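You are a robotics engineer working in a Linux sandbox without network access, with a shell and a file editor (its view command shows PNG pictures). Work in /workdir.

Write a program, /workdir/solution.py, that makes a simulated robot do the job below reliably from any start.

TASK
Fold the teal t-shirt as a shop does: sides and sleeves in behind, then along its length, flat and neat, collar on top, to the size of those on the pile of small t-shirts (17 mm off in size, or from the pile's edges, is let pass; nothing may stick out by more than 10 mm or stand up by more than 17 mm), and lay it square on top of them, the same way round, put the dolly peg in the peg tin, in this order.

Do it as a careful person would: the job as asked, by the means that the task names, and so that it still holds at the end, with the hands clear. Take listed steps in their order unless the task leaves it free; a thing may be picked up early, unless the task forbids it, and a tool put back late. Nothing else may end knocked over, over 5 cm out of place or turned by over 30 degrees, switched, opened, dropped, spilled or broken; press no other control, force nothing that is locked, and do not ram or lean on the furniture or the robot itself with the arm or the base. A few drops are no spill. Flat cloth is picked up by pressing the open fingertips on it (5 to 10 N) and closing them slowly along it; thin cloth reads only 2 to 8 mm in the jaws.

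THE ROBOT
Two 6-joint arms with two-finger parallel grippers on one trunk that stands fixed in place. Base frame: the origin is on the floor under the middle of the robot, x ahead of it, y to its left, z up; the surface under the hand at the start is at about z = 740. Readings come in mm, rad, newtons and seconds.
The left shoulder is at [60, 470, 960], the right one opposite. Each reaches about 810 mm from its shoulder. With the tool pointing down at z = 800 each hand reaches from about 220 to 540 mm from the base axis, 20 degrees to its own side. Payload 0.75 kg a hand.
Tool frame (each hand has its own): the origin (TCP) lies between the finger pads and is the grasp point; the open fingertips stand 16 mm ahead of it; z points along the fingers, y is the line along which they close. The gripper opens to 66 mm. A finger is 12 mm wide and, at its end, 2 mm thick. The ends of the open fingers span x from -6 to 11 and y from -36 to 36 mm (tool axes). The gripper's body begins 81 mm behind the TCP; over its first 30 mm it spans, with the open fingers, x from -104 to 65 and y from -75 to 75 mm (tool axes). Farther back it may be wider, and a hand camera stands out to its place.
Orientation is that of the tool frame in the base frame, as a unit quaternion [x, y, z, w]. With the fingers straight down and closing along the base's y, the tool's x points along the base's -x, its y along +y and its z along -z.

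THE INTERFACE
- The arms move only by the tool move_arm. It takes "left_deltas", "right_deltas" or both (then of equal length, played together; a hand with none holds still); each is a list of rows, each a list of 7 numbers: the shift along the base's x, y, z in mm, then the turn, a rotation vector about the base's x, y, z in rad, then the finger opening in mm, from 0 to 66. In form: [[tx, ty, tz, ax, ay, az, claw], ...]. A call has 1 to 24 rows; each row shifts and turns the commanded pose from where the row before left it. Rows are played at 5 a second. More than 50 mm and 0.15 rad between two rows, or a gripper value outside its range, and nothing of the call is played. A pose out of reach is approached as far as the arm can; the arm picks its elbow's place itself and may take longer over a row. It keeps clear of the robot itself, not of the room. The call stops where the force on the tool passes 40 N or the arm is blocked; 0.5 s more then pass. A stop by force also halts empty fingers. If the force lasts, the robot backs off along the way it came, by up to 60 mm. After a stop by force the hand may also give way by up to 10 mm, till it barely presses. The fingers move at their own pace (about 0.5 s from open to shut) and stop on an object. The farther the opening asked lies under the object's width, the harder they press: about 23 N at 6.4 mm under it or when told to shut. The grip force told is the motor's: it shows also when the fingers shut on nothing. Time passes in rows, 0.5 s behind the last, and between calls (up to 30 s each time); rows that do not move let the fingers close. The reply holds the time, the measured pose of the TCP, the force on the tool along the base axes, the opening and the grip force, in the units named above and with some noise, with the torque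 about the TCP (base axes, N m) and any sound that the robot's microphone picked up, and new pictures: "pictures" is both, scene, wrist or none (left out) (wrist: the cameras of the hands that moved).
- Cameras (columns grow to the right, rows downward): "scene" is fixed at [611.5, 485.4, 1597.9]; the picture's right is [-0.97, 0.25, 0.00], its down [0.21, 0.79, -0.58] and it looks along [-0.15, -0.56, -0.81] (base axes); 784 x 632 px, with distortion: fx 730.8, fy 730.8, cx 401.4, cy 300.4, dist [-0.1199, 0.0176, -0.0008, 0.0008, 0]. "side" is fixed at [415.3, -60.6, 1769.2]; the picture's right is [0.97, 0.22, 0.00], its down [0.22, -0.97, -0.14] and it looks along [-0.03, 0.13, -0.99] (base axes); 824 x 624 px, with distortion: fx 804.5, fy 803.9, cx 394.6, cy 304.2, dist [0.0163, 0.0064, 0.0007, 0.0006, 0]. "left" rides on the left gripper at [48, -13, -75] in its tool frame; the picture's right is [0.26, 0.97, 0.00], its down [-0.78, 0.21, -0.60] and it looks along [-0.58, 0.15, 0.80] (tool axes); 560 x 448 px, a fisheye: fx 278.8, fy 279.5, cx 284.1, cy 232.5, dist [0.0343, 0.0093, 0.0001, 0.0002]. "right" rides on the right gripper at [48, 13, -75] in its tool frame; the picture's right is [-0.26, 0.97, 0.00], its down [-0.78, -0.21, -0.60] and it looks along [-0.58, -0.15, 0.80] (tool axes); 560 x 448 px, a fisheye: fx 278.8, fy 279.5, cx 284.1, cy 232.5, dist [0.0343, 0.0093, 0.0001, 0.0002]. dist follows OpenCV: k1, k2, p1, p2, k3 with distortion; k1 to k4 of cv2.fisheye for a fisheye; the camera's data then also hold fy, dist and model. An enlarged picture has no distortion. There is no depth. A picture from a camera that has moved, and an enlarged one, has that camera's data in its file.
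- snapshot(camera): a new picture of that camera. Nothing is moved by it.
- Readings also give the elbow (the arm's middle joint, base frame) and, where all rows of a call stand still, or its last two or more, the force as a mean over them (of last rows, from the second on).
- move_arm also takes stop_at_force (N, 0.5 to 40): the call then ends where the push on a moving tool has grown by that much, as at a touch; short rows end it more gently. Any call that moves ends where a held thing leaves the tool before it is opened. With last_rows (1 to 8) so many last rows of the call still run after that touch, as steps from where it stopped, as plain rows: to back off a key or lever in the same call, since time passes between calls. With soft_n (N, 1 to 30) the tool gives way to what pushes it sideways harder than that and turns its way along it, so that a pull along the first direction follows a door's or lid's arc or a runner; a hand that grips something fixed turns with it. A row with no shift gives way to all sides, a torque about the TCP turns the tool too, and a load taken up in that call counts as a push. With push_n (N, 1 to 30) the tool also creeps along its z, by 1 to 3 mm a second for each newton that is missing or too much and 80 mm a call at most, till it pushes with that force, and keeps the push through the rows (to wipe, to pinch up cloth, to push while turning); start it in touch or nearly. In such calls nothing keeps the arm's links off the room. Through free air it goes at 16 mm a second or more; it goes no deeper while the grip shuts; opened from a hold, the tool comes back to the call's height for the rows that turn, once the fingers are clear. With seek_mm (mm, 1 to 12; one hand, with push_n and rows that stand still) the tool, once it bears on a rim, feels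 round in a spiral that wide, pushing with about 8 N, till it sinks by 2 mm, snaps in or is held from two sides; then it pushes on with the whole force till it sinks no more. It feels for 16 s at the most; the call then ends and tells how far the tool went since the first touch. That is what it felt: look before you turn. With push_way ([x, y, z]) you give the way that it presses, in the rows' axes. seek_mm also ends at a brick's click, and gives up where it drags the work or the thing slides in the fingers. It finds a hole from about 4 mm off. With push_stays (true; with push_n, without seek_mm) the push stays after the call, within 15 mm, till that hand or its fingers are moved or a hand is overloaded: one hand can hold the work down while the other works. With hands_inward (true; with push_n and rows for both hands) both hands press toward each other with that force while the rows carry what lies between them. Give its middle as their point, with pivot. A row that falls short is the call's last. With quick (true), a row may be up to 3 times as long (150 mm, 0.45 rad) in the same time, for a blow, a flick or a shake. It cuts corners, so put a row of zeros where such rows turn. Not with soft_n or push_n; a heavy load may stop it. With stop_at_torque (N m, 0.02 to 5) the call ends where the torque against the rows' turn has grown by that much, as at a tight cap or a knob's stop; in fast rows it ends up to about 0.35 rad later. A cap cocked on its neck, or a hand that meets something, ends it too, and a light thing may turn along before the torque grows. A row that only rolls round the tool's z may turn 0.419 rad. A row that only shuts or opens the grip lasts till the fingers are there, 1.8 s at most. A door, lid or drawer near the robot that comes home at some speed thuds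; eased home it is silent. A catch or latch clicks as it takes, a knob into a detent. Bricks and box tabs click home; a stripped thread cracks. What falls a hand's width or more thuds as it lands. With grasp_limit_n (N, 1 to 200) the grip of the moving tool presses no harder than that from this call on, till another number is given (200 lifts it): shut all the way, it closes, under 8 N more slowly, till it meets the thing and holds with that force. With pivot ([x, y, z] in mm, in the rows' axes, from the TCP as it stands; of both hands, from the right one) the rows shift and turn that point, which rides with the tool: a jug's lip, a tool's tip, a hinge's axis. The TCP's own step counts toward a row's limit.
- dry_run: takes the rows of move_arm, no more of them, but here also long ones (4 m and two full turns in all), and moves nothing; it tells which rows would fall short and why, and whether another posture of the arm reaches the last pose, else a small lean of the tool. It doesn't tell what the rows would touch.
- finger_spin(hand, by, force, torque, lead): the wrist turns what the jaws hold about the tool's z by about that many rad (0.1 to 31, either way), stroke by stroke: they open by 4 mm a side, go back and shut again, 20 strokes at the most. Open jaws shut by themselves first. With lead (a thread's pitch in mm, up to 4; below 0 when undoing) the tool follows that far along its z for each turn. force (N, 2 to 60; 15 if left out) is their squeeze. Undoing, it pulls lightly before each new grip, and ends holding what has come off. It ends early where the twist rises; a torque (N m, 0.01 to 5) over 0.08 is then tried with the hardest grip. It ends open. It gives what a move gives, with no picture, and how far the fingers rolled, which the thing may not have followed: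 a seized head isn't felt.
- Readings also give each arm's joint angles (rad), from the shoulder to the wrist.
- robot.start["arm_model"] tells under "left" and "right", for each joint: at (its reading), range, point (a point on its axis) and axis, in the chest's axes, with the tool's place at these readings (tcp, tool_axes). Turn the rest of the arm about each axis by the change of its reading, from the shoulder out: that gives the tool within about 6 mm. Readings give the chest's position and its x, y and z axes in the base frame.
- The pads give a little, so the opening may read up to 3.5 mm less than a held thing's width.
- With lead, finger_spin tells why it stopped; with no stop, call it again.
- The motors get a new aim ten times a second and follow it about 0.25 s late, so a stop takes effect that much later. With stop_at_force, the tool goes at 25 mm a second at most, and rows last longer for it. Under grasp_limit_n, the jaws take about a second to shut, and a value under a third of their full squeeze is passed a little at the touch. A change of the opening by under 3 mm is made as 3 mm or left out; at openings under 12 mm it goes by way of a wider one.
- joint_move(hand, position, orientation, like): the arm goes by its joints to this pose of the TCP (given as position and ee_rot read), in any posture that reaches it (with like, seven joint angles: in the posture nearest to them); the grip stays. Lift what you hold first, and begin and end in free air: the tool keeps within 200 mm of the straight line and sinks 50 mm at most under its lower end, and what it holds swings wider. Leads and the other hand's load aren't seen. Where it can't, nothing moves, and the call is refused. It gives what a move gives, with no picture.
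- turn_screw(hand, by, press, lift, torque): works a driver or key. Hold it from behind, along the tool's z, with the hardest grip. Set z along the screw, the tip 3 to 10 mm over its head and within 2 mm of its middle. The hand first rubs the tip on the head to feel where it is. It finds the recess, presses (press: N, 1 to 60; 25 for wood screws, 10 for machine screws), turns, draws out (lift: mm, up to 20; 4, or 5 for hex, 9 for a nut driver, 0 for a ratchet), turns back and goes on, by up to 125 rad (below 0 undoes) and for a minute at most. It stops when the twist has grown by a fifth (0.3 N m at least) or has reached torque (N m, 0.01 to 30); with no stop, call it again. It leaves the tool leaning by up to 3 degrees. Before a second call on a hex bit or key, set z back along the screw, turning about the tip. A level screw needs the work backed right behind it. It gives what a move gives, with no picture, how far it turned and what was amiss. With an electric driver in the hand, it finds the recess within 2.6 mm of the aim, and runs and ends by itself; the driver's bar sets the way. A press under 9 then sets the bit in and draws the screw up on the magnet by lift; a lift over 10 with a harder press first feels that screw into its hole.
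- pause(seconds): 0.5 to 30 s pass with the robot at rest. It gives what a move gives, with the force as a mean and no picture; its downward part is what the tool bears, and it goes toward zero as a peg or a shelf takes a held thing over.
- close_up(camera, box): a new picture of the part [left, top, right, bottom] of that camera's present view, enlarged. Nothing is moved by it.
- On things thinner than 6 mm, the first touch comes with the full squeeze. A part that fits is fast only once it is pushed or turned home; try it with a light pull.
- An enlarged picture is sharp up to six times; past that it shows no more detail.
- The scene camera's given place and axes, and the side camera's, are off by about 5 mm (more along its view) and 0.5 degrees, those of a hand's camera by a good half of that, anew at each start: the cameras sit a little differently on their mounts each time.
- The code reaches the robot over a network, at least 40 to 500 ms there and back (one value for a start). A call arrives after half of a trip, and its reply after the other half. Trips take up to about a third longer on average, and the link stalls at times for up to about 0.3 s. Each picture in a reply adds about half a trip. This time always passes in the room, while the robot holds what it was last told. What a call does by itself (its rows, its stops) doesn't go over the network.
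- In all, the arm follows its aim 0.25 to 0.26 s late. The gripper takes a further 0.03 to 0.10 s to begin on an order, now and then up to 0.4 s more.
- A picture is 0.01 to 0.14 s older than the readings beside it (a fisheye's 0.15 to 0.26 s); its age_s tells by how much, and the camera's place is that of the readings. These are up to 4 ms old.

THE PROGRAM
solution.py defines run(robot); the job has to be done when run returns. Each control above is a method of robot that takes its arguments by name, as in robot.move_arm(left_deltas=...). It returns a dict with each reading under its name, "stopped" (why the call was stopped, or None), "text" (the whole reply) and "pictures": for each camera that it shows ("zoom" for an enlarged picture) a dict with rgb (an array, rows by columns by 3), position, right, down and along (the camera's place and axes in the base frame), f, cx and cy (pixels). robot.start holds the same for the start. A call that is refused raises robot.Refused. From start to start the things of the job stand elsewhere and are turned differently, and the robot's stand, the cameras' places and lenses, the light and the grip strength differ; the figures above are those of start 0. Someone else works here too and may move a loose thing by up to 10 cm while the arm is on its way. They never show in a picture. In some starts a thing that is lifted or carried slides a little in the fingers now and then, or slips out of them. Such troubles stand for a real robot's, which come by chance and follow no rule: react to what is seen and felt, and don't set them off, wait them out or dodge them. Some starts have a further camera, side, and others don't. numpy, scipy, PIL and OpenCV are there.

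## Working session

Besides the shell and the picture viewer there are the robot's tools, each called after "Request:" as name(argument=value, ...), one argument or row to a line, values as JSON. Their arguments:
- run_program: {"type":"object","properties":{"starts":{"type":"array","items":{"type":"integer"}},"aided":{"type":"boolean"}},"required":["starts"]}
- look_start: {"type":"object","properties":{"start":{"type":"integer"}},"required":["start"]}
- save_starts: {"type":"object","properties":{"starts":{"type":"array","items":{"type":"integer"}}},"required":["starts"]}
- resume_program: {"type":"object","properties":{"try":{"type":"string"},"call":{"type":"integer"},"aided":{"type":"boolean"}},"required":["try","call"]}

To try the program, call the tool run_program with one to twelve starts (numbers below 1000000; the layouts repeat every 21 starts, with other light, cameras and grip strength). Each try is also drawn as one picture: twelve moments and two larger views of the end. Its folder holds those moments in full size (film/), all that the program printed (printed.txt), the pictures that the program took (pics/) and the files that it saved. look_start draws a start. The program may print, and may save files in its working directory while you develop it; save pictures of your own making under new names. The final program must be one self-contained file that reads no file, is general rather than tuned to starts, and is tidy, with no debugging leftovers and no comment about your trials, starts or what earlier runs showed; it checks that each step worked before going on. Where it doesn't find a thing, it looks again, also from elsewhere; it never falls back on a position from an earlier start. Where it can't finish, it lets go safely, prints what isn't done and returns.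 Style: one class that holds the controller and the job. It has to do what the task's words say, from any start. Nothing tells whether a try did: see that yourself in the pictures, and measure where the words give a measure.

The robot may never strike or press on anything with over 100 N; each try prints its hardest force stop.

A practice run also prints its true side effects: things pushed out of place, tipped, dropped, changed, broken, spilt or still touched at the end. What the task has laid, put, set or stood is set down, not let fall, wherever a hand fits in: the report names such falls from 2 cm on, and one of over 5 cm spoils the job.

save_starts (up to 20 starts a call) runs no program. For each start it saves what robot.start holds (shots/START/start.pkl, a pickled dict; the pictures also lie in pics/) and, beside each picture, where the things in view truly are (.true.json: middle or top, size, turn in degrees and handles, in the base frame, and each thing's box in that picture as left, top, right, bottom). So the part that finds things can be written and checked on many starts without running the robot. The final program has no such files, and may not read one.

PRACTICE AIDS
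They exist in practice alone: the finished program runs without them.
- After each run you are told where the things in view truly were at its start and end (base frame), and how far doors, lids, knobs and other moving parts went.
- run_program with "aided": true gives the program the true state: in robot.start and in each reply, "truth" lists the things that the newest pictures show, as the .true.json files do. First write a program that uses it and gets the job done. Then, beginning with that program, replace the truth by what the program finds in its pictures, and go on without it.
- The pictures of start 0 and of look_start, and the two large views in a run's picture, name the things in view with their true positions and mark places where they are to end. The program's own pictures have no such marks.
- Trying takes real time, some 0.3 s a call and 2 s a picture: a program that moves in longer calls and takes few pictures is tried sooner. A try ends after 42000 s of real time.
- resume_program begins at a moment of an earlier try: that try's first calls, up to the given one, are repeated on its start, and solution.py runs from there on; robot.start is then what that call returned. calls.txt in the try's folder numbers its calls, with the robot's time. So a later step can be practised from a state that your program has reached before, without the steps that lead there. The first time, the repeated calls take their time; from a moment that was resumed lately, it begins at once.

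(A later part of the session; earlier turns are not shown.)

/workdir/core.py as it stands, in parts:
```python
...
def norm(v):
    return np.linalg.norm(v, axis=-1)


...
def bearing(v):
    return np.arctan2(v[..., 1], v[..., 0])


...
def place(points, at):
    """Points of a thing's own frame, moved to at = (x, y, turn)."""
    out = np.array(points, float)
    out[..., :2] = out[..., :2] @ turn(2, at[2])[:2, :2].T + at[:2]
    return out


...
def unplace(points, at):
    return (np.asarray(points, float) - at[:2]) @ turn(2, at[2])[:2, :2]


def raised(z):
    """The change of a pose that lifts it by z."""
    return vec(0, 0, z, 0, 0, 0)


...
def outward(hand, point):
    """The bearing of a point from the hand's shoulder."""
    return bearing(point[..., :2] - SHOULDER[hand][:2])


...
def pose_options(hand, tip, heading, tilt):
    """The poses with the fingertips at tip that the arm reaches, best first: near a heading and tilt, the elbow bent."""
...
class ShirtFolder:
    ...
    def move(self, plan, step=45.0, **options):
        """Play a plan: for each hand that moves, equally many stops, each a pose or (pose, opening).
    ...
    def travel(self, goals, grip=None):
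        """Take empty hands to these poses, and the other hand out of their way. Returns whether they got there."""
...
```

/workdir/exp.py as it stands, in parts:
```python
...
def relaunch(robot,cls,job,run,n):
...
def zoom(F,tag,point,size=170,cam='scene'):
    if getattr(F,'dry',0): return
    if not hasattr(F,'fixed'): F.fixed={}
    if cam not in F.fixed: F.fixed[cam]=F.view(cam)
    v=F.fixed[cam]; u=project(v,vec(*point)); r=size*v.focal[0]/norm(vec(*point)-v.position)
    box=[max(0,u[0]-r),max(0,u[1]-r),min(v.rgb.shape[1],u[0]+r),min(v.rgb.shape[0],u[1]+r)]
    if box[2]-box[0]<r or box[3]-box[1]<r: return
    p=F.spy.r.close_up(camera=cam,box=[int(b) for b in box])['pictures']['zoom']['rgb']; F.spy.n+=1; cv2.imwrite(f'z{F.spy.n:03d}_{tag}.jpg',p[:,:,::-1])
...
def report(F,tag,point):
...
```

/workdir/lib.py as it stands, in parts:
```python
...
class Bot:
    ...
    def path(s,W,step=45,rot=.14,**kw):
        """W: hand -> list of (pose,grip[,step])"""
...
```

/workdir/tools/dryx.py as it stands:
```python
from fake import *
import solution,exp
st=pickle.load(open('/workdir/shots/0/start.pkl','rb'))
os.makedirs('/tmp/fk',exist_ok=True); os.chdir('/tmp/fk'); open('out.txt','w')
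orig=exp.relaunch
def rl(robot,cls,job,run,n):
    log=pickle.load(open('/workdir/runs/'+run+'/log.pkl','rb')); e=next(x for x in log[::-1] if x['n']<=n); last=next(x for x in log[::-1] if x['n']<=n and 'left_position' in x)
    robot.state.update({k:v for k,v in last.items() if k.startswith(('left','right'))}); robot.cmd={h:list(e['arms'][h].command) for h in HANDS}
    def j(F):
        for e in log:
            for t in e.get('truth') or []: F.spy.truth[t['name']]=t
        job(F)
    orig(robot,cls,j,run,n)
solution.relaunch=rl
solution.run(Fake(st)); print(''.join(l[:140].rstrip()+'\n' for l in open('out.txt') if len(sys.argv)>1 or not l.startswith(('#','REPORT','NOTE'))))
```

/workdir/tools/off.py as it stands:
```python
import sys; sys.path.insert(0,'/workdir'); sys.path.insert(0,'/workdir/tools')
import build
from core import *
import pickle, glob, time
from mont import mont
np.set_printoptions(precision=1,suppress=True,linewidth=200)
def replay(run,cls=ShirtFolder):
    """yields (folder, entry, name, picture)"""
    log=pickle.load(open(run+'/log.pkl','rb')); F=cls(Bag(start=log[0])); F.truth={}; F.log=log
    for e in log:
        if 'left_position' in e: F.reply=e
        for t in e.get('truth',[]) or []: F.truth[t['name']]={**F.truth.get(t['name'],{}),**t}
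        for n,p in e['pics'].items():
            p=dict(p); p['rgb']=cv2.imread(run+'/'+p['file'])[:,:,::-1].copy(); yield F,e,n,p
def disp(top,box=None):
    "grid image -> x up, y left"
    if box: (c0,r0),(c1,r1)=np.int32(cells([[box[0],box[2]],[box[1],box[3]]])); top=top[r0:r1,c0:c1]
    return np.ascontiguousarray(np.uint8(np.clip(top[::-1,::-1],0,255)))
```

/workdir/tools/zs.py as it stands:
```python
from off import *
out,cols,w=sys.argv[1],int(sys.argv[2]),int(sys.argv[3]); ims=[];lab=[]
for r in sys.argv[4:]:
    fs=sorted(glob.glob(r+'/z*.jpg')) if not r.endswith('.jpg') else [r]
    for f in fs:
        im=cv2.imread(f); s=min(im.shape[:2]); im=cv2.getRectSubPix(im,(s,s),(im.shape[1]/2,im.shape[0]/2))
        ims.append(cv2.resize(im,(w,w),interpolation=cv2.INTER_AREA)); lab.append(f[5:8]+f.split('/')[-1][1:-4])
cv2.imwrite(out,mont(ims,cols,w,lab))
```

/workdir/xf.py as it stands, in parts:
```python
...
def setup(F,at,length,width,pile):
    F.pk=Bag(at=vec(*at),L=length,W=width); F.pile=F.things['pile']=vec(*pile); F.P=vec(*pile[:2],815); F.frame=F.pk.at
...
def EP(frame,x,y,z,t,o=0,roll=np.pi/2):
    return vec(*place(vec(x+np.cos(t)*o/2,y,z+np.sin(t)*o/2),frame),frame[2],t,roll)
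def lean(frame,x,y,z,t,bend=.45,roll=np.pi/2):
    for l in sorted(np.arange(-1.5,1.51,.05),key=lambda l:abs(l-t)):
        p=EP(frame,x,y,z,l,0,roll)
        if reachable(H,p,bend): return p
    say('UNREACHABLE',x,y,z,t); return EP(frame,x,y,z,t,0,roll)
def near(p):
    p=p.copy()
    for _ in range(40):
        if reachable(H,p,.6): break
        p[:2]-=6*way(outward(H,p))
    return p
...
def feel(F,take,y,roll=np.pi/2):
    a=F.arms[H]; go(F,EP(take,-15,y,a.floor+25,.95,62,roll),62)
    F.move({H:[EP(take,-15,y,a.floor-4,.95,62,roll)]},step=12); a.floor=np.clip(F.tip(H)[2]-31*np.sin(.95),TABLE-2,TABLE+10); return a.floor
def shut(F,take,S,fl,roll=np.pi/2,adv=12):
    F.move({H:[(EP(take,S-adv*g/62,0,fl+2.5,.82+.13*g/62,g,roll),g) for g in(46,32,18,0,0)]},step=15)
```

```bash
cd /workdir && cat runs/027_start*/solution.py | head -70 | cut -c1-220; grep -h REPORT runs/029*/out.txt | cut -c1-170
```

```text
import sys; sys.path.insert(0,'/workdir')
from exp import *
def scoop(F,fit,pile,face,under=32,T=.95):
    """face: bearing, in the package's frame, in which the fingers go in"""
    h='right'; O=62; mid_=(fit.low+fit.high)/2
    A=vec(*place(mid_,fit.at),fit.at[2]+face); local=unplace(F.cloth.outline,A); near=local[abs(local[:,1])<12,0]
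    x0,x1=near.min(),local[:,0].max(); drop=x1-x0-under; say('edge',x0,x1,drop)
    # frame on the pile: x from the held edge toward the free one
    B=vec(*pile[:2],pile[2]-face); rest=PILE_TOP
    def P(inn,z,o,t,r): return vec(*place(vec(x0+inn+np.cos(t)*o/2,0,F.arms[h].floor+z+np.sin(t)*o/2),A),A[2],t,r)
    def Q(f,z,t,r,k): return vec(*place(vec(x0+under+f,0,rest+z),B),A[2]+wrap(B[2]+np.pi-A[2])+2*np.pi*k,-t,r)
    best=None
    for r,k in product((np.pi/2,-np.pi/2),(0,-1,1)):
        E=next((t for t in np.arange(1.25,0,-.05) if reachable(h,Q(0,10,t,r,k)) and reachable(h,Q(-40*np.sin(t),10+40*np.cos(t),t,r,k))),0)
        up=[P(under,40,0,.7,r),P(under+.35*drop,.75*drop,0,.25,r),P(under+.3*drop,drop+62+35,0,.0,r)]
        for p in up:
            while not reachable(h,p,.6): p[:2]-=6*way(outward(h,p))
        over=[Q(drop+8,drop+35,0,r,k),Q(drop+8,drop-3,0,r,k)]
        for p in over:
            while not reachable(h,p,.6) and p[4]>-1.5: p[4]-=.05
        down=[Q(.55*drop,.6*drop,max(E*.4,-over[1][4]),r,k),Q(15,34,E*.9,r,k),Q(0,10,E,r,k)]
        path=[P(-15,0,O,T,r),P(under,2,0,.82,r),*up,*over,*down]
        fine=np.vstack([np.linspace(a,b,14) for a,b in zip(path,path[1:])]); q=np.array([arm_joints(h,*tool_frame(p)) for p in fine])
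        cost=abs(np.diff(q[:,5])).sum()+10*sum(not reachable(h,p,.3) for p in fine); say('opt',r,k,E,cost)
        if best is None or cost<best[0]: best=cost,r,k,E,up,over,down
    _,r,k,E,up,over,down=best
    F.travel({h:P(-15,25,O,T,r)},O)
    F.move({h:[P(-15,-4,O,T,r)]},step=12); fl=F.tip(h)[2]-np.sin(T)*O/2; say('floor',F.arms[h].floor,fl); F.arms[h].floor=np.clip(fl,738,750)
    F.move({h:[P(-15,4,O,T,r),P(under-12,2.5,O,T,r)]},step=8)
    F.move({h:[(P(under-12*o/O,2.5,o,.82+(T-.82)*o/O,r),o) for o in(46,32,18,0)]},step=15); F.move({h:[None]})
    F.move({h:up},step=30); zoom(F,'hang',F.tip(h)-vec(0,0,80))
    F.move({h:over[:1]},step=35)
    F.move({h:over[1:]+down},step=22)
    out=Q(-45*np.sin(E),10+45*np.cos(E),E,r,k)
    F.move({h:[(None,24),out,out+raised(80)]},step=12)
def job(F):
    pile=F.things['pile']=vec(374,-682,np.radians(-5))
    fit=F.checked(True,FOLDED,vec(580,-2,0))
    if RUN%2==1: goal=vec(490,-20,0); F.STROKE=0; fit=F.checked(F.slide(fit.at,goal),FOLDED,goal)
    scoop(F,fit,pile,(0,np.pi/2)[RUN%2])
    F.note('onpile',lie(F.look_on_pile(),FOLDED,pile)); inspect(F,'end',vec(*pile[:2],810))
def run(robot): relaunch(robot,X,job,'023_start22',193)
REPORT folded com [-7.  6.] neck [111.  20.] [[-97, -77], [91, -82], [103, 103], [-104, 89]] z 12.0 44.0 slab [374.0, -682.0] -95.0
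REPORT laid com [-13.   1.] neck [100. -31.] [[-105, -72], [120, -83], [60, 106], [-97, 65]] z 18.0 64.0 slab [375.0, -682.0] -95.0
REPORT patted com [-15.   1.] neck [100. -31.] [[-108, -74], [120, -83], [60, 107], [-110, 66]] z 14.0 43.0 slab [375.0, -682.0] -95.0
REPORT stroked com [-14.   3.] neck [102. -28.] [[-108, -74], [120, -81], [60, 106], [-110, 69]] z 14.0 42.0 slab [375.0, -682.0] -95.0
REPORT folded com [-12.  -3.] neck [111.   9.] [[-109, -103], [85, -102], [113, 85], [-102, 89]] z 12.0 48.0 slab [380.0, -717.0] -117.0
REPORT laid com [-24. -11.] neck [ 89. -50.] [[-110, -109], [102, -103], [69, 69], [-120, 62]] z 15.0 49.0 slab [381.0, -717.0] -117.0
REPORT patted com [-24. -11.] neck [ 91. -51.] [[-111, -109], [102, -104], [71, 66], [-120, 62]] z 14.0 49.0 slab [381.0, -717.0] -117.0
REPORT stroked com [-22.  -8.] neck [ 95. -44.] [[-106, -109], [104, -101], [78, 76], [-119, 64]] z 14.0 45.0 slab [381.0, -717.0] -117.0
REPORT folded com [-19.  -4.] neck [97. -8.] [[-118, -86], [83, -93], [114, 46], [-104, 83]] z 14.0 60.0 slab [544.0, -649.0] -59.0
REPORT laid com [30. 45.] neck [115.  64.] [[-48, -38], [131, -80], [96, 163], [-79, 103]] z 6.0 49.0 slab [542.0, -646.0] -59.0
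REPORT patted com [30. 44.] neck [118.  66.] [[-51, -38], [130, -81], [96, 163], [-78, 104]] z 4.0 39.0 slab [542.0, -646.0] -59.0
REPORT stroked com [33. 50.] neck [115.  72.] [[-46, -30], [131, -75], [96, 165], [-76, 108]] z 2.0 42.0 slab [542.0, -646.0] -59.0
REPORT folded com [-7.  3.] neck [107.   4.] [[-114, -76], [71, -93], [115, 82], [-68, 92]] z 13.0 47.0 slab [462.0, -579.0] -68.0
REPORT laid com [-27.   0.] neck [23. -4.] [[-114, -90], [54, -55], [73, 96], [-126, 65]] z 18.0 68.0 slab [462.0, -579.0] -68.0
REPORT patted com [-26.  -0.] neck [25.  1.] [[-114, -90], [65, -61], [74, 98], [-126, 66]] z 15.0 59.0 slab [462.0, -579.0] -68.0
REPORT stroked com [-25.   2.] neck [30. 11.] [[-112, -90], [66, -61], [74, 102], [-127, 67]] z 15.0 49.0 slab [462.0, -579.0] -68.0
REPORT folded com [-11.  -0.] neck [104.   1.] [[-108, -77], [90, -81], [92, 90], [-100, 85]] z 13.0 50.0 slab [518.0, -666.0] -69.0
REPORT laid com [ 1. -5.] neck [ 96. -14.] [[-91, -76], [108, -108], [84, 69], [-108, 53]] z 16.0 42.0 slab [518.0, -666.0] -69.0
REPORT patted com [ 0. -4.] neck [ 98. -14.] [[-91, -76], [107, -107], [85, 69], [-111, 56]] z 14.0 41.0 slab [518.0, -666.0] -69.0
REPORT stroked com [ 2. -3.] neck [101. -11.] [[-91, -74], [107, -105], [89, 77], [-111, 58]] z 14.0 39.0 slab [518.0, -666.0] -69.0
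REPORT folded com [-7.  4.] neck [114.  18.] [[-104, -89], [94, -87], [117, 92], [-95, 92]] z 13.0 44.0 slab [540.0, -505.0] -107.0
REPORT laid com [-30.  -6.] neck [ 86. -65.] [[-123, -91], [84, -84], [58, 74], [-91, 77]] z 16.0 48.0 slab [540.0, -505.0] -107.0
REPORT patted com [-29.  -5.] neck [ 86. -66.] [[-122, -91], [85, -85], [58, 76], [-109, 64]] z 14.0 38.0 slab [540.0, -505.0] -107.0
REPORT stroked com [-27.  -3.] neck [ 87. -63.] [[-122, -91], [86, -82], [86, 51], [-108, 66]] z 14.0 38.0 slab [540.0, -505.0] -107.0
REPORT folded com [-11.   0.] neck [103.  12.] [[-105, -83], [94, -84], [97, 94], [-100, 85]] z 12.0 54.0 slab [509.0, -619.0] -68.0
REPORT laid com [-7.  1.] neck [ 99. -15.] [[-102, -71], [101, -98], [90, 79], [-105, 77]] z 15.0 41.0 slab [509.0, -618.0] -68.0
REPORT patted com [-8.  1.] neck [101. -16.] [[-104, -72], [100, -99], [91, 79], [-106, 77]] z 13.0 38.0 slab [509.0, -618.0] -68.0
REPORT stroked com [-6.  3.] neck [104. -12.] [[-103, -73], [100, -99], [89, 84], [-105, 78]] z 13.0 35.0 slab [509.0, -618.0] -68.0
REPORT folded com [-8.  3.] neck [111.  26.] [[-106, -82], [88, -83], [126, 80], [-106, 80]] z 13.0 51.0 slab [549.0, -680.0] -94.0
REPORT laid com [-16.  -0.] neck [ 95. -41.] [[-104, -75], [105, -96], [68, 94], [-116, 64]] z 17.0 54.0 slab [549.0, -680.0] -94.0
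REPORT patted com [-17.  -0.] neck [ 95. -42.] [[-104, -76], [105, -97], [68, 95], [-116, 67]] z 15.0 45.0 slab [549.0, -680.0] -94.0
REPORT stroked com [-15.   2.] neck [ 98. -39.] [[-102, -73], [105, -94], [70, 102], [-114, 70]] z 15.0 47.0 slab [549.0, -680.0] -94.0
REPORT folded com [-8.  4.] neck [  28. -102.] [[-71, -96], [101, -84], [59, 94], [-121, 76]] z 14.0 48.0 slab [382.0, -621.0] -66.0
REPORT folded com [-9.  1.] neck [113.  17.] [[-101, -86], [91, -85], [132, 68], [-97, 91]] z 13.0 50.0 slab [492.0, -664.0] -90.0
REPORT laid com [-21.  20.] neck [ 88. -36.] [[-119, -56], [97, -64], [75, 78], [-111, 77]] z 17.0 47.0 slab [492.0, -664.0] -90.0
REPORT patted com [-22.  19.] neck [ 89. -35.] [[-120, -58], [101, -63], [75, 77], [-114, 76]] z 15.0 41.0 slab [492.0, -664.0] -90.0
REPORT stroked com [-17.  26.] neck [ 94. -27.] [[-115, -54], [104, -59], [82, 85], [-107, 86]] z 15.0 41.0 slab [492.0, -664.0] -90.0
REPORT folded com [-11.   6.] neck [100.  16.] [[-91, -91], [65, -101], [94, 107], [-107, 90]] z 12.0 47.0 slab [519.0, -560.0] -72.0
REPORT laid com [ -1. -11.] neck [ 95. -30.] [[-86, -83], [109, -105], [56, 102], [-102, 47]] z 17.0 57.0 slab [520.0, -560.0] -72.0
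REPORT patted com [ -1. -10.] neck [ 96. -29.] [[-87, -85], [109, -105], [55, 103], [-106, 49]] z 14.0 40.0 slab [520.0, -560.0] -72.0
REPORT stroked com [ 2. -5.] neck [101. -19.] [[-84, -80], [110, -100], [56, 110], [-102, 57]] z 14.0 43.0 slab [520.0, -560.0] -72.0
REPORT folded com [-16.   6.] neck [94. 35.] [[-95, -90], [105, -87], [74, 117], [-116, 83]] z 12.0 38.0 slab [434.0, -634.0] -84.0
REPORT laid com [-7. -3.] neck [108. -34.] [[-115, -56], [112, -101], [98, 82], [-81, 77]] z 16.0 56.0 slab [434.0, -634.0] -84.0
REPORT patted com [-7. -3.] neck [109. -36.] [[-116, -57], [112, -102], [98, 84], [-89, 77]] z 13.0 39.0 slab [434.0, -634.0] -84.0
REPORT stroked com [-5.  2.] neck [113. -28.] [[-114, -54], [114, -95], [110, 78], [-88, 83]] z 13.0 47.0 slab [434.0, -634.0] -84.0
```

```bash
cd /workdir && rm -f a.png; fs=""; for r in runs/029_*; do f=$(ls $r/z*folded.jpg | head -1); g=$(ls $r/z*patted.jpg 2>/dev/null | head -1); [ -z "$g" ] && g=$f; fs="$fs $f $g"; done; python tools/zs.py a.png 6 320 $fs; sed -n 78,170p src_old27/f_fold.py
```

```text
    def look_at_pile(self):
        """The pile's place, its x toward the collars: the end with the darker neckline."""
        at = self.locate("pile", "right")
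        view, z = self.view("right"), PILE_TOP + (6 if self.loaded else -9)
        depth = depth_in(ndimage.binary_fill_holes(largest(from_above(view, view.masks.pile, z) > 0.5)))
        shade = from_above(view, view.masks.val, z)
        fits = [settle(depth, border(FOLDED), at + vec(0, 0, half)) for half in ((0,) if self.loaded else (0, np.pi))]
        self.things["pile"] = max(fits, key=lambda at: np.mean(
            sample(shade, place(NECKLINE - vec(18, 0), at)) - sample(shade, place(NECKLINE, at))))
        return self.things["pile"]

    def push(self, push, length):
        at, hand, poses = self.things["pile"][None], push.hand, []
        for done, back in [(0, 28), *((done, 0) for done in np.arange(0, length + 1, 20)), (length, 20)]:
            end = pushed(at, push, done)
            tip = vec(*pushing_tips(end, push, back)[0], self.arms[hand].floor + 4)
            pose = push_pose(hand, tip, end[0, 2] + push.face, self.loaded, 0.3)
            poses += [] if pose is None else [pose]
        if poses and self.travel({hand: poses[0] + raised(105)}, 56):
            if self.move({hand: poses}, step=self.PUSH_STEP):
                self.things["pile"] = end[0]
            self.move({hand: [self.arms[hand].pose + raised(110)]})

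    def push_pile(self, miss, there):
        """Push the pile toward the least miss, looking at it after each push, till it is there."""
        for _ in range(12):
            at = self.look_at_pile()
            self.note("pile", at)
            self.homes.setdefault("pile", at)
            if there(at):
                return True
            plan = plan_pushes(at, self.keep_out("pile"), self.room, miss, self.loaded)
            if not plan:
                break
            self.push(*plan[0])
        return False

    def fetch_pile(self):
        """Bring the pile to where both hands can lay the shirt on it."""
        if not self.push_pile(lambda places: 25 * laying_miss(places, 18) + 1.5 * norm(places[:, :2] - vec(395, -170)),
                              lambda at: laying_miss(at[None])[0] == 0):
            raise Unfinished("the pile could not be brought within reach of both hands")

    def put_pile_back(self):
        home = self.homes["pile"]

        def off(places):
            return norm(places[..., :2] - home[:2]), abs(wrap(places[..., 2] - home[2]))

        def miss(places):
            return 14 * np.maximum(off(places)[0] - 8, 0) + 1400 * np.maximum(off(places)[1] - 0.08, 0)

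        self.push_pile(miss, lambda at: np.all(np.less(off(at), (22, 0.2))))
        if not np.all(np.less(off(self.things["pile"]), (45, 0.45))):
            raise Unfinished("the pile could not be put back")

    def put_on_pile(self, fit):
        """Take the folded shirt by its shoulders and hem, let it hang, and lay it on the pile, front up."""
        pile = self.things["pile"]
        bites = {hand: self.edge_bite(fit.at, SIDE[hand] * 0.85, depth=self.BITE, opening=2 * self.BITE + 10, thickness=28)
                 for hand in HANDS}
        if not self.pinch(bites):
            return False
        middle, rest = (fit.low + fit.high) / 2, PILE_TOP - TABLE
        held = {hand: unplace(bite.held, fit.at) for hand, bite in bites.items()}
        drop = np.mean([point[0] for point in held.values()]) - fit.low[0]
        if not self.lead({hand: [place(vec(x - back, y, z), fit.at) for back, z in ((0, 35), (0.6 * drop, 0.8 * drop), (0.6 * drop, drop + rest + 45))]
                          for hand, (x, y) in held.items()}, step=35):
            return False
        tracks = {}
        for hand, point in held.items():
            x, y = (point - middle) * vec(1, -1)
            tracks[hand] = [place(vec(x - back, y, rest + z), pile) for back, z in (
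                (drop + self.BEYOND, drop + 45), (drop + self.BEYOND, drop - 5), (30, 36), (0, self.ON_PILE))]
        if not self.lead({hand: track[:1] for hand, track in tracks.items()}, wrap(pile[2] - fit.at[2] - np.pi), 35):
            return False
        self.peek()
        if not self.lead({hand: track[1:] for hand, track in tracks.items()}, step=22):
            return False
        self.peek()
        self.release({hand: self.LAST_STROKE * way(pile[2]) for hand in HANDS})
        return True

    def look_on_pile(self):
        """Map the shirt where it lies on the pile."""
        point = vec(*self.things["pile"][:2], PILE_TOP)
        views = [self.look_at("right", point, 340, aside) for aside in (0, 0.8, -0.8)]
        self.cloth = cloth_map([view for view in views if view], PILE_TOP + 10)
        return self.cloth

    # ---- The job

    def choose_bench(self):
```

View /workdir/a.png

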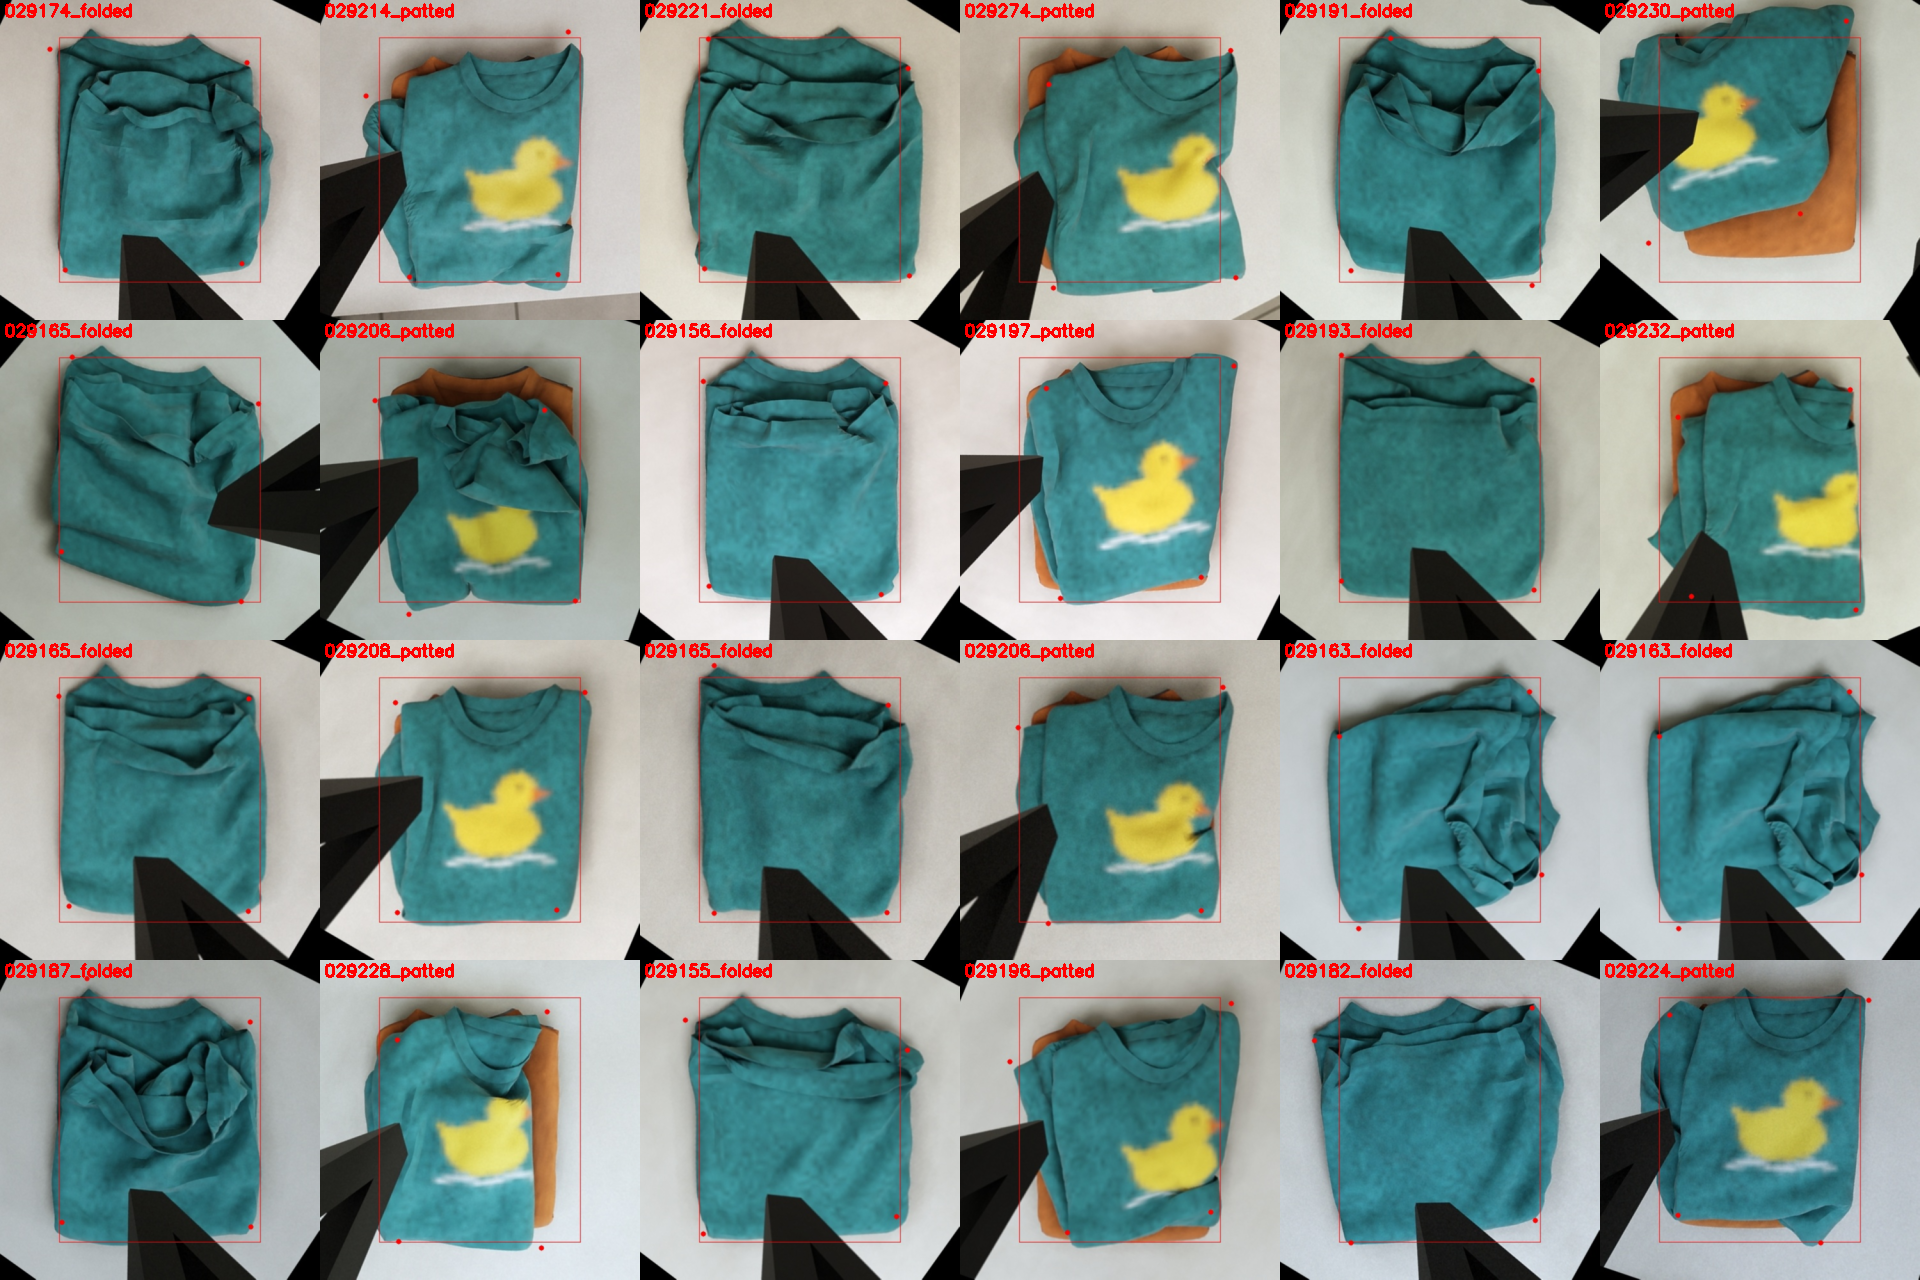

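```bash
cd /workdir && ls runs/0{16,17,18,19,20,21,22,23,24,25,26,27}_*/z*.jpg | tr '\n' ' '; rm -f a.png; python tools/zs.py a.png 8 240 $(ls runs/0{16,17,18,19,20,21,22,23,24,25,26,27}_*/z*.jpg | head -64)
```

```text
runs/016_start22/z256_pinched.jpg runs/017_start22/z266_down.jpg runs/017_start22/z267_downR.jpg runs/017_start22/z269_under.jpg runs/017_start22/z270_underR.jpg runs/017_start22/z273_shut.jpg runs/017_start22/z274_shutR.jpg runs/017_start22/z276_hang.jpg runs/017_start22/z278_over.jpg runs/017_start22/z280_laid.jpg runs/017_start22/z292_end.jpg runs/018_start22/z262_pinched.jpg runs/018_start22/z264_hang.jpg runs/018_start22/z266_over.jpg runs/018_start22/z268_laid.jpg runs/018_start22/z276_end.jpg runs/019_start22/z259_down.jpg runs/019_start22/z260_downR.jpg runs/019_start22/z262_under.jpg runs/019_start22/z263_underR.jpg runs/019_start22/z266_shut.jpg runs/019_start22/z267_shutR.jpg runs/019_start22/z269_hang.jpg runs/019_start22/z271_over.jpg runs/019_start22/z273_laid.jpg runs/019_start22/z281_end.jpg runs/020_start22/z155_held.jpg runs/020_start22/z162_left.jpg runs/020_start22/z164_left.jpg runs/020_start22/z172_held.jpg runs/020_start22/z179_right.jpg runs/020_start22/z180_right.jpg runs/020_start22/z192_held.jpg runs/020_start22/z199_hem.jpg runs/020_start22/z200_hem.jpg runs/021_start22/z155_held.jpg runs/021_start22/z162_left.jpg runs/021_start22/z164_left.jpg runs/021_start22/z172_held.jpg runs/021_start22/z179_right.jpg runs/021_start22/z180_right.jpg runs/021_start22/z189_held.jpg runs/021_start22/z196_hem.jpg runs/021_start22/z197_hem.jpg runs/022_start22/z175_right.jpg runs/022_start22/z192_hem.jpg runs/022_start22/z201_over.jpg runs/022_start22/z203_over.jpg runs/022_start22/z212_end.jpg runs/023_start22/z176_right.jpg runs/023_start22/z193_hem.jpg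 runs/023_start22/z202_over.jpg runs/023_start22/z204_over.jpg runs/023_start22/z213_end.jpg runs/024_start22/z274_under.jpg runs/024_start22/z277_shut.jpg runs/024_start22/z279_hang.jpg runs/024_start22/z282_laid.jpg runs/024_start22/z290_end.jpg runs/025_start22/z204_under.jpg runs/025_start22/z207_shut.jpg runs/025_start22/z209_hang.jpg runs/025_start22/z212_over.jpg runs/025_start22/z214_laid.jpg runs/025_start22/z223_end.jpg runs/025_start22/z224_end.jpg runs/026_start22/z216_under.jpg runs/026_start22/z219_shut.jpg runs/026_start22/z221_hang.jpg runs/027_start22/z219_hang.jpg runs/027_start22/z232_end.jpg runs/027_start22/z235_end.jpg runs/027_start22/z238_end.jpg 
```

View /workdir/a.png

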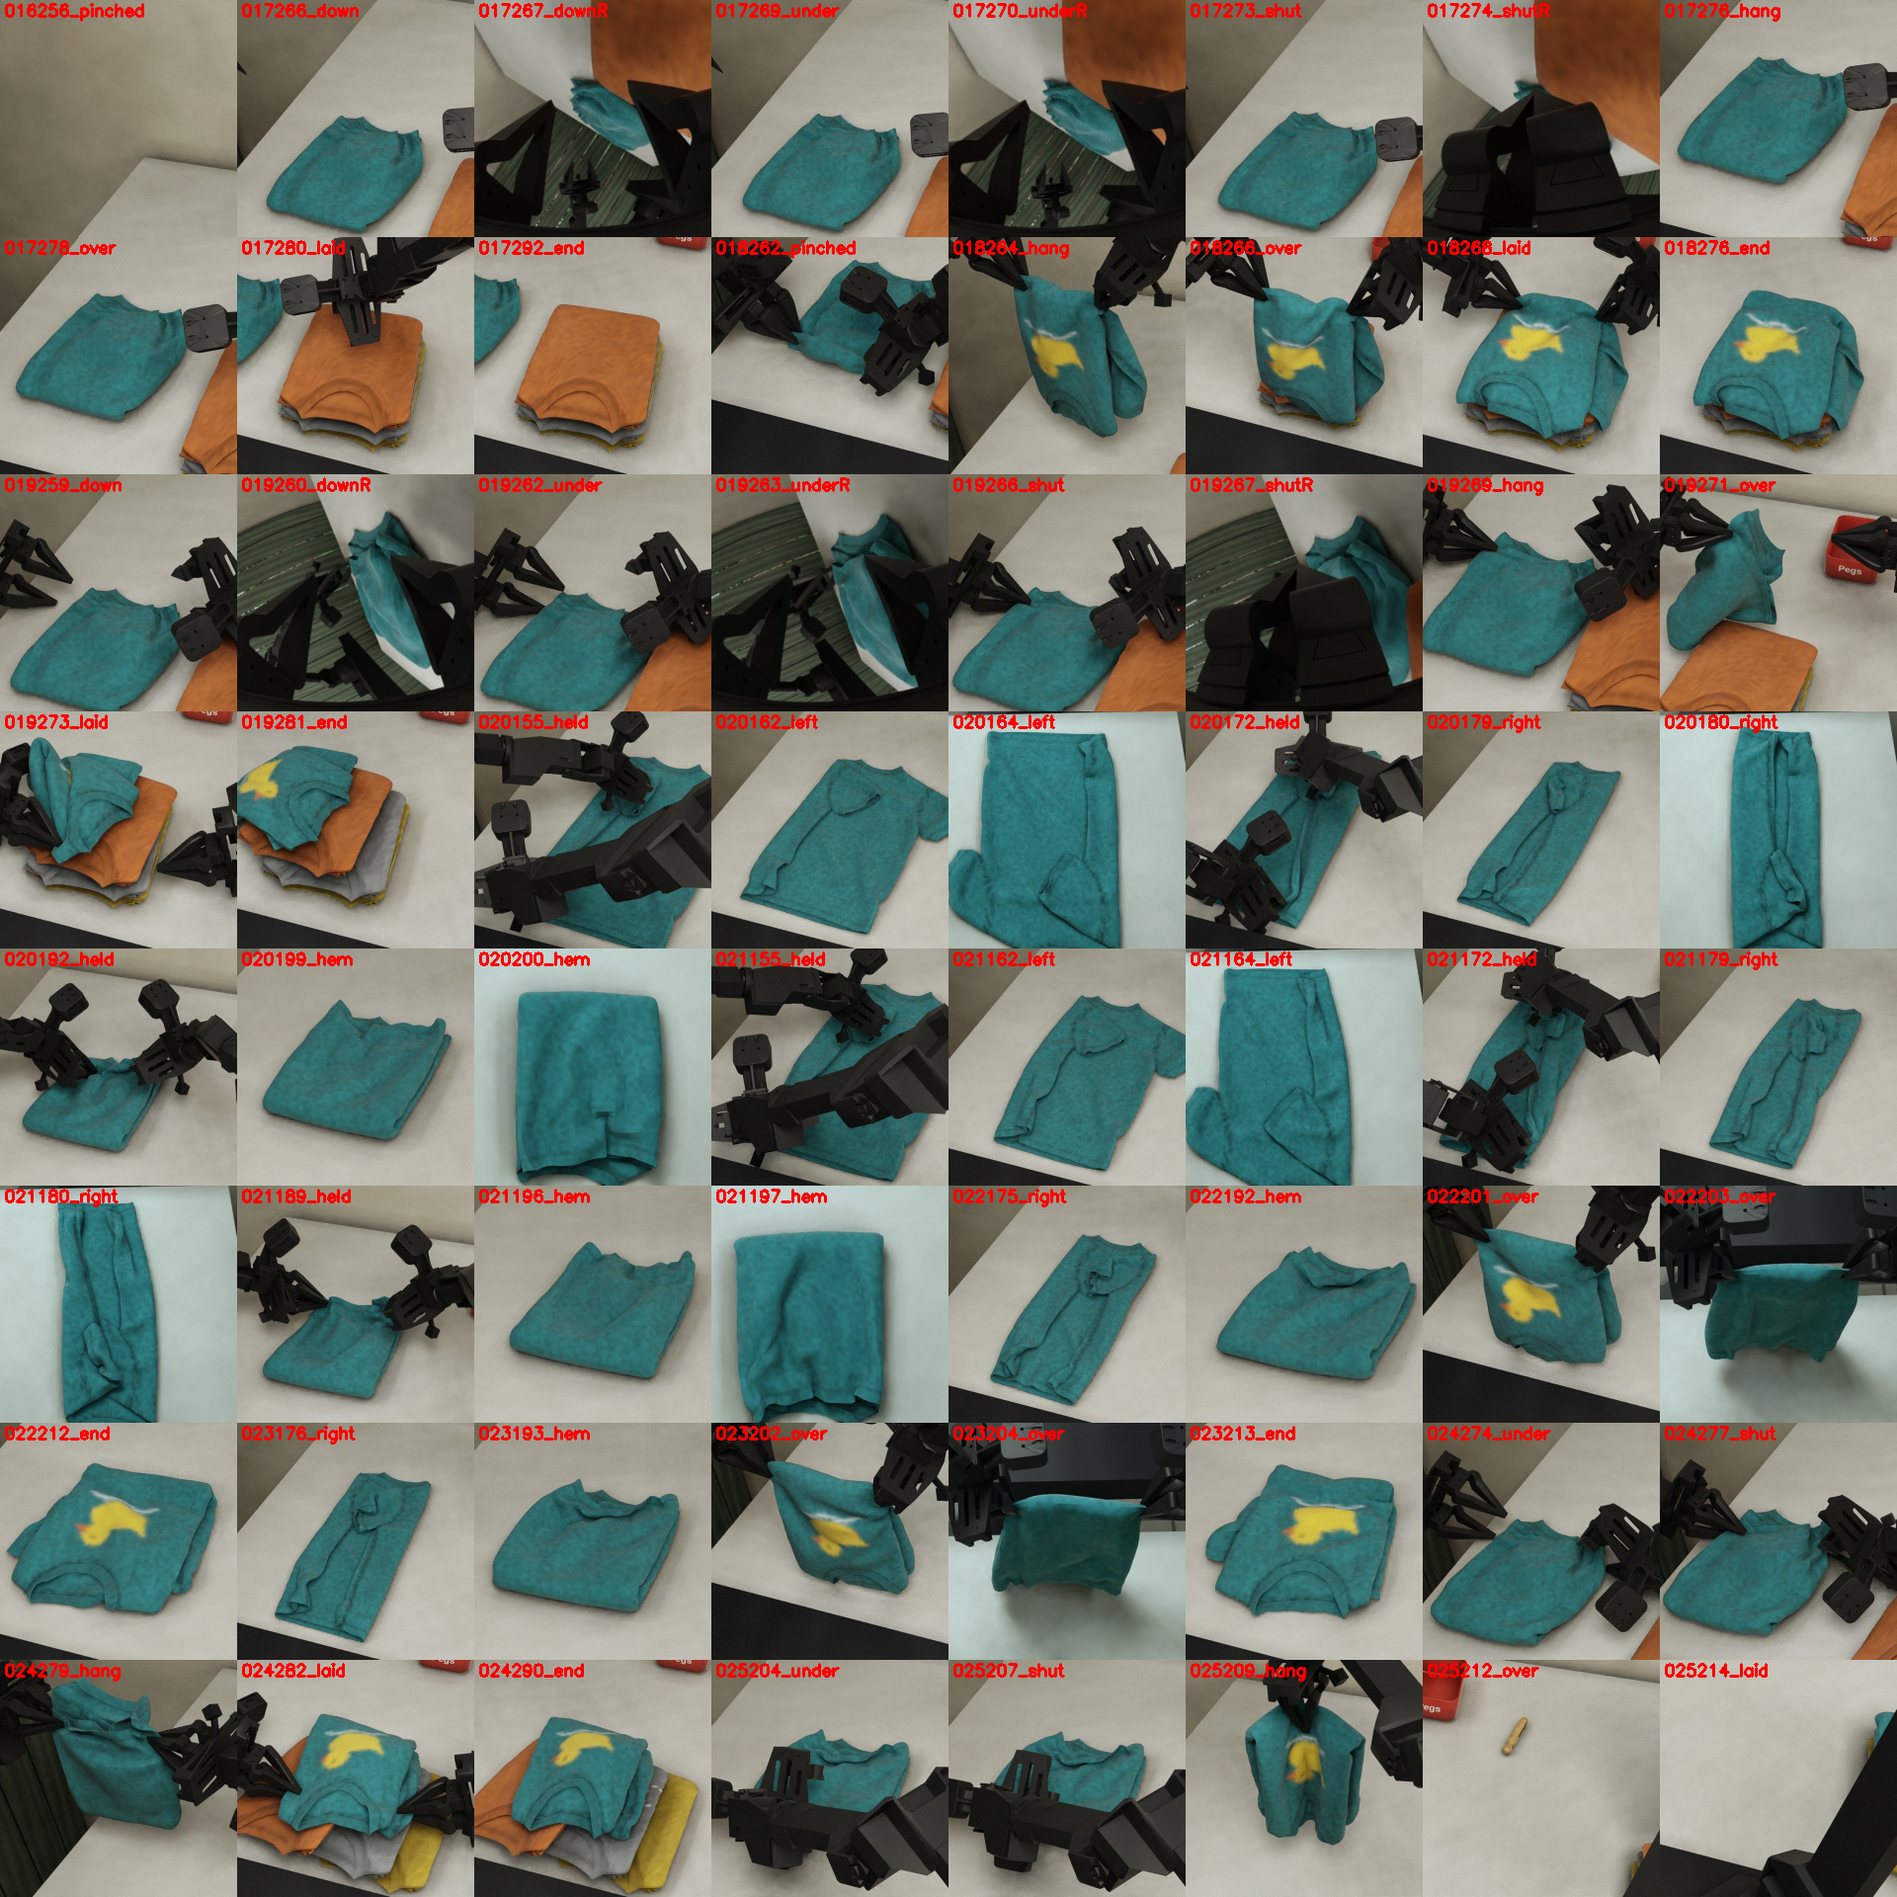

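```bash
cd /workdir && cat >> xf.py <<'EOF'
def true_corners(F):
    c=unplace(np.array(F.spy.truth['teal t-shirt']['corners'])[:,:2],F.pile); return c[np.argsort(bearing(c))]
def nudge(F,frm,to,opening=30,z=1):
    a,b=(next(pose_options(H,vec(*place(vec(*p),F.pile),PILE_TOP+z),outward(H,F.pile),.1)).pose for p in(frm,to))
    say('NUDGE',frm,to)
    F.travel({H:a+raised(50)},opening); F.move({H:[a]},step=15); F.move({H:[b]},step=8); F.move({H:[b+raised(60)]},step=25)
def transfer(F,S,al,lay='drape',shots=('hang','mid')):
    k=F.pk; drop=k.W-1.15*S
    take=vec(*place(vec(al,-k.W/2),k.at),k.at[2]+np.pi/2); put=vec(*place(vec(al,drop-k.W/2),F.pile),F.pile[2]+np.pi/2)
    y0=75+al; fl=feel(F,take,y0); C=vec(*take[:2],770)
    F.move({H:[EP(take,x,y,fl+z,.95,62) for x,y,z in((-15,y0,3),(6,y0,1.5),(S-8,0,2))]},step=14)
    shut(F,take,S,fl,adv=8)
    if 'shut' in shots: zoom(F,'shut',C,130)
    F.move({H:[near(EP(take,S+x,0,fl+z,t)) for x,z,t in((4,22,.45),(18,50,.1),(45,85,0),(80,drop+10,0),(60,drop+110,0))]},step=35); zoom(F,'hang',F.tip(H)-vec(0,0,60),160)
    F.move({H:[lean(put,-drop-45,0,PILE_TOP+drop+45,0,.6)]},step=48)
    if lay=='drape':
        F.move({H:[lean(put,x,0,PILE_TOP+z,-t) for x,z,t in((-drop-25,drop+10,.5),(-drop+25,drop-20,1.0),(-.45*drop,.62*drop,1.25))]},step=30); zoom(F,'mid',F.P+vec(0,0,30),170)
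        F.move({H:[lean(put,x,0,PILE_TOP+z,-t) for x,z,t in((-10,42,1.25),(14,16,1.25),(0,10,1.25))]},step=25)
    F.move({H:[(None,24),lean(put,S+16,0,PILE_TOP+24,-1.25,.3),lean(put,S+20,0,PILE_TOP+100,-1.25,.3)]},step=25)
EOF
cat > solution.py <<'EOF'
import sys; sys.path.insert(0,'/workdir')
from xf import *
def job(F):
    setup(F,(484.6,-20.4,np.radians(2.6)),227,181,(518,-666,np.radians(21)))
    transfer(F,42,32)
    report(F,'laid',F.P)
    c=true_corners(F); want=np.array([(-103,-82),(92,-88),(92,88),(-103,82)]); i=norm(c-want).argmax(); d=want[i]-c[i]; p=c[i]-28*np.sign(want[i]); p=np.clip(p,(-80,-62),(72,62))
    nudge(F,p,p+d*1.2); report(F,'nudged',F.P)
def run(robot): relaunch(robot,X,job,'029_start89',156)
EOF
python tools/dryx.py | cut -c1-150
```

```text
NUDGE [-80.   29.5] [-70.7  58.9]
```

Request:
resume_program(
  try="029_start89",
  call=156,
  aided=true,
)

```text
start 89: the program ran to its end; ended at 360 s after 24 calls; force stops 0; side effects: none; picture: runs/031_start89/film.png
truly, at the start (base frame, mm): teal t-shirt middle [335.0, -170.0, 766.0], its own corners (two of the hem, then the upper outer ends) [[351.0, -182.0, 741.0], [334.0, -117.0, 741.0], [324.0, -76.0, 745.0], [378.0, -260.0, 741.0]], the middle of its top edge [368.0, -60.0, 741.0], 24% lying open; dolly peg middle [325.0, 33.0, 747.0], turned 161.0 degrees; peg tin top [470.0, 115.0, 744.0], turned -88.0 degrees; peg tin middle [470.0, 115.0, 765.0], turned -88.0 degrees
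truly, at the end (base frame, mm): teal t-shirt middle [527.0, -667.0, 817.0], its own corners (two of the hem, then the upper outer ends) [[580.0, -604.0, 811.0], [652.0, -702.0, 823.0], [632.0, -629.0, 809.0], [526.0, -601.0, 819.0]], the middle of its top edge [603.0, -635.0, 816.0], 26% lying open; dolly peg middle [518.0, 361.0, 747.0], turned 89.0 degrees; peg tin top [740.0, 321.0, 744.0], turned -90.0 degrees; folded orange t-shirt middle [519.0, -666.0, 792.0], turned -69.0 degrees; folded grey t-shirt middle [529.0, -667.0, 771.0], turned -68.0 degrees; folded yellow t-shirt middle [522.0, -662.0, 750.0], turned -70.0 degrees
```

```bash
cd /workdir && cat > tools/last.sh <<'EOF'
cd /workdir; r=$(ls -d runs/* | tail -1); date; echo $r; grep -E "${G:-.}" $r/out.txt | grep -v look_from | cut -c1-170; rm -f a.png; python tools/zs.py a.png ${1:-4} ${2:-400} $r
EOF
sh tools/last.sh
```

```text
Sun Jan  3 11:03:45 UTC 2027
runs/031_start89
#157 run/job t=309.9 real=3 r:[453. -74. 943.] t0.9 e=[ 39.  37. 153.] Fz=-2 g=62.1
#158 run/job t=312.9 real=2 r:[ 413. -112.  791.] t0.9 e=[-0. -1.  1.] Fz=3 g=62.1
#159 run/job t=314.2 real=1 r:[ 416. -112.  765.] t0.9 e=[ 2. -1.  4.] Fz=14 g=61.3
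#160 run/job t=317.0 real=33 r:[518. -57. 765.] t0.9 e=[-1.  0. -2.] Fz=3 g=62.1
#161 run/job t=318.7 real=34 r:[522. -63. 745.] t0.8 e=[3. 4. 3.] Fz=8 g=8.9
#162 run/job t=322.5 real=90 r:[431. -96. 982.] t0.0 e=[ 3.  2. -0.] Fz=-6 g=7.3
#165 run/job t=326.8 real=87 r:[ 596. -783.  977.] t-0.5 e=[-0. -2. -3.] Fz=-4 g=7.3
#166 run/job t=329.0 real=64 r:[ 555. -670.  881.] t-1.2 e=[ 0.  1. -3.] Fz=3 g=7.0
#168 run/job t=331.1 real=54 r:[ 533. -614.  813.] t-1.2 e=[0. 1. 1.] Fz=5 g=7.3
#169 run/job t=333.5 real=38 r:[ 511. -557.  901.] t-1.2 e=[ 0. -0. -1.] Fz=-5 g=24.3
REPORT laid com [11. -8.] neck [100.  -8.] [[-71, -87], [117, -114], [94, 77], [-101, 64]] z 15.0 44.0 slab [519.0, -666.0] -69.0
NUDGE [ 72. -62.] [ 40.8 -31. ]
#174 job/travel t=349.9 real=4 r:[ 609. -697.  852.] t0.2 e=[ 2.  1. -1.] Fz=3 g=29.7
#175 run/job t=351.3 real=21 r:[ 609. -697.  808.] t0.2 e=[2. 1. 5.] Fz=7 g=29.7
#176 run/job t=353.2 real=49 r:[ 570. -680.  808.] t0.1 e=[2. 1. 5.] Fz=-2 g=29.7
#177 run/job t=354.4 real=34 r:[ 570. -679.  864.] t0.1 e=[3. 1. 1.] Fz=-5 g=29.7
REPORT nudged com [ 7. -4.] neck [90. -1.] [[-73, -88], [120, -86], [92, 77], [-102, 65]] z 15.0 49.0 slab [519.0, -666.0] -69.0
```

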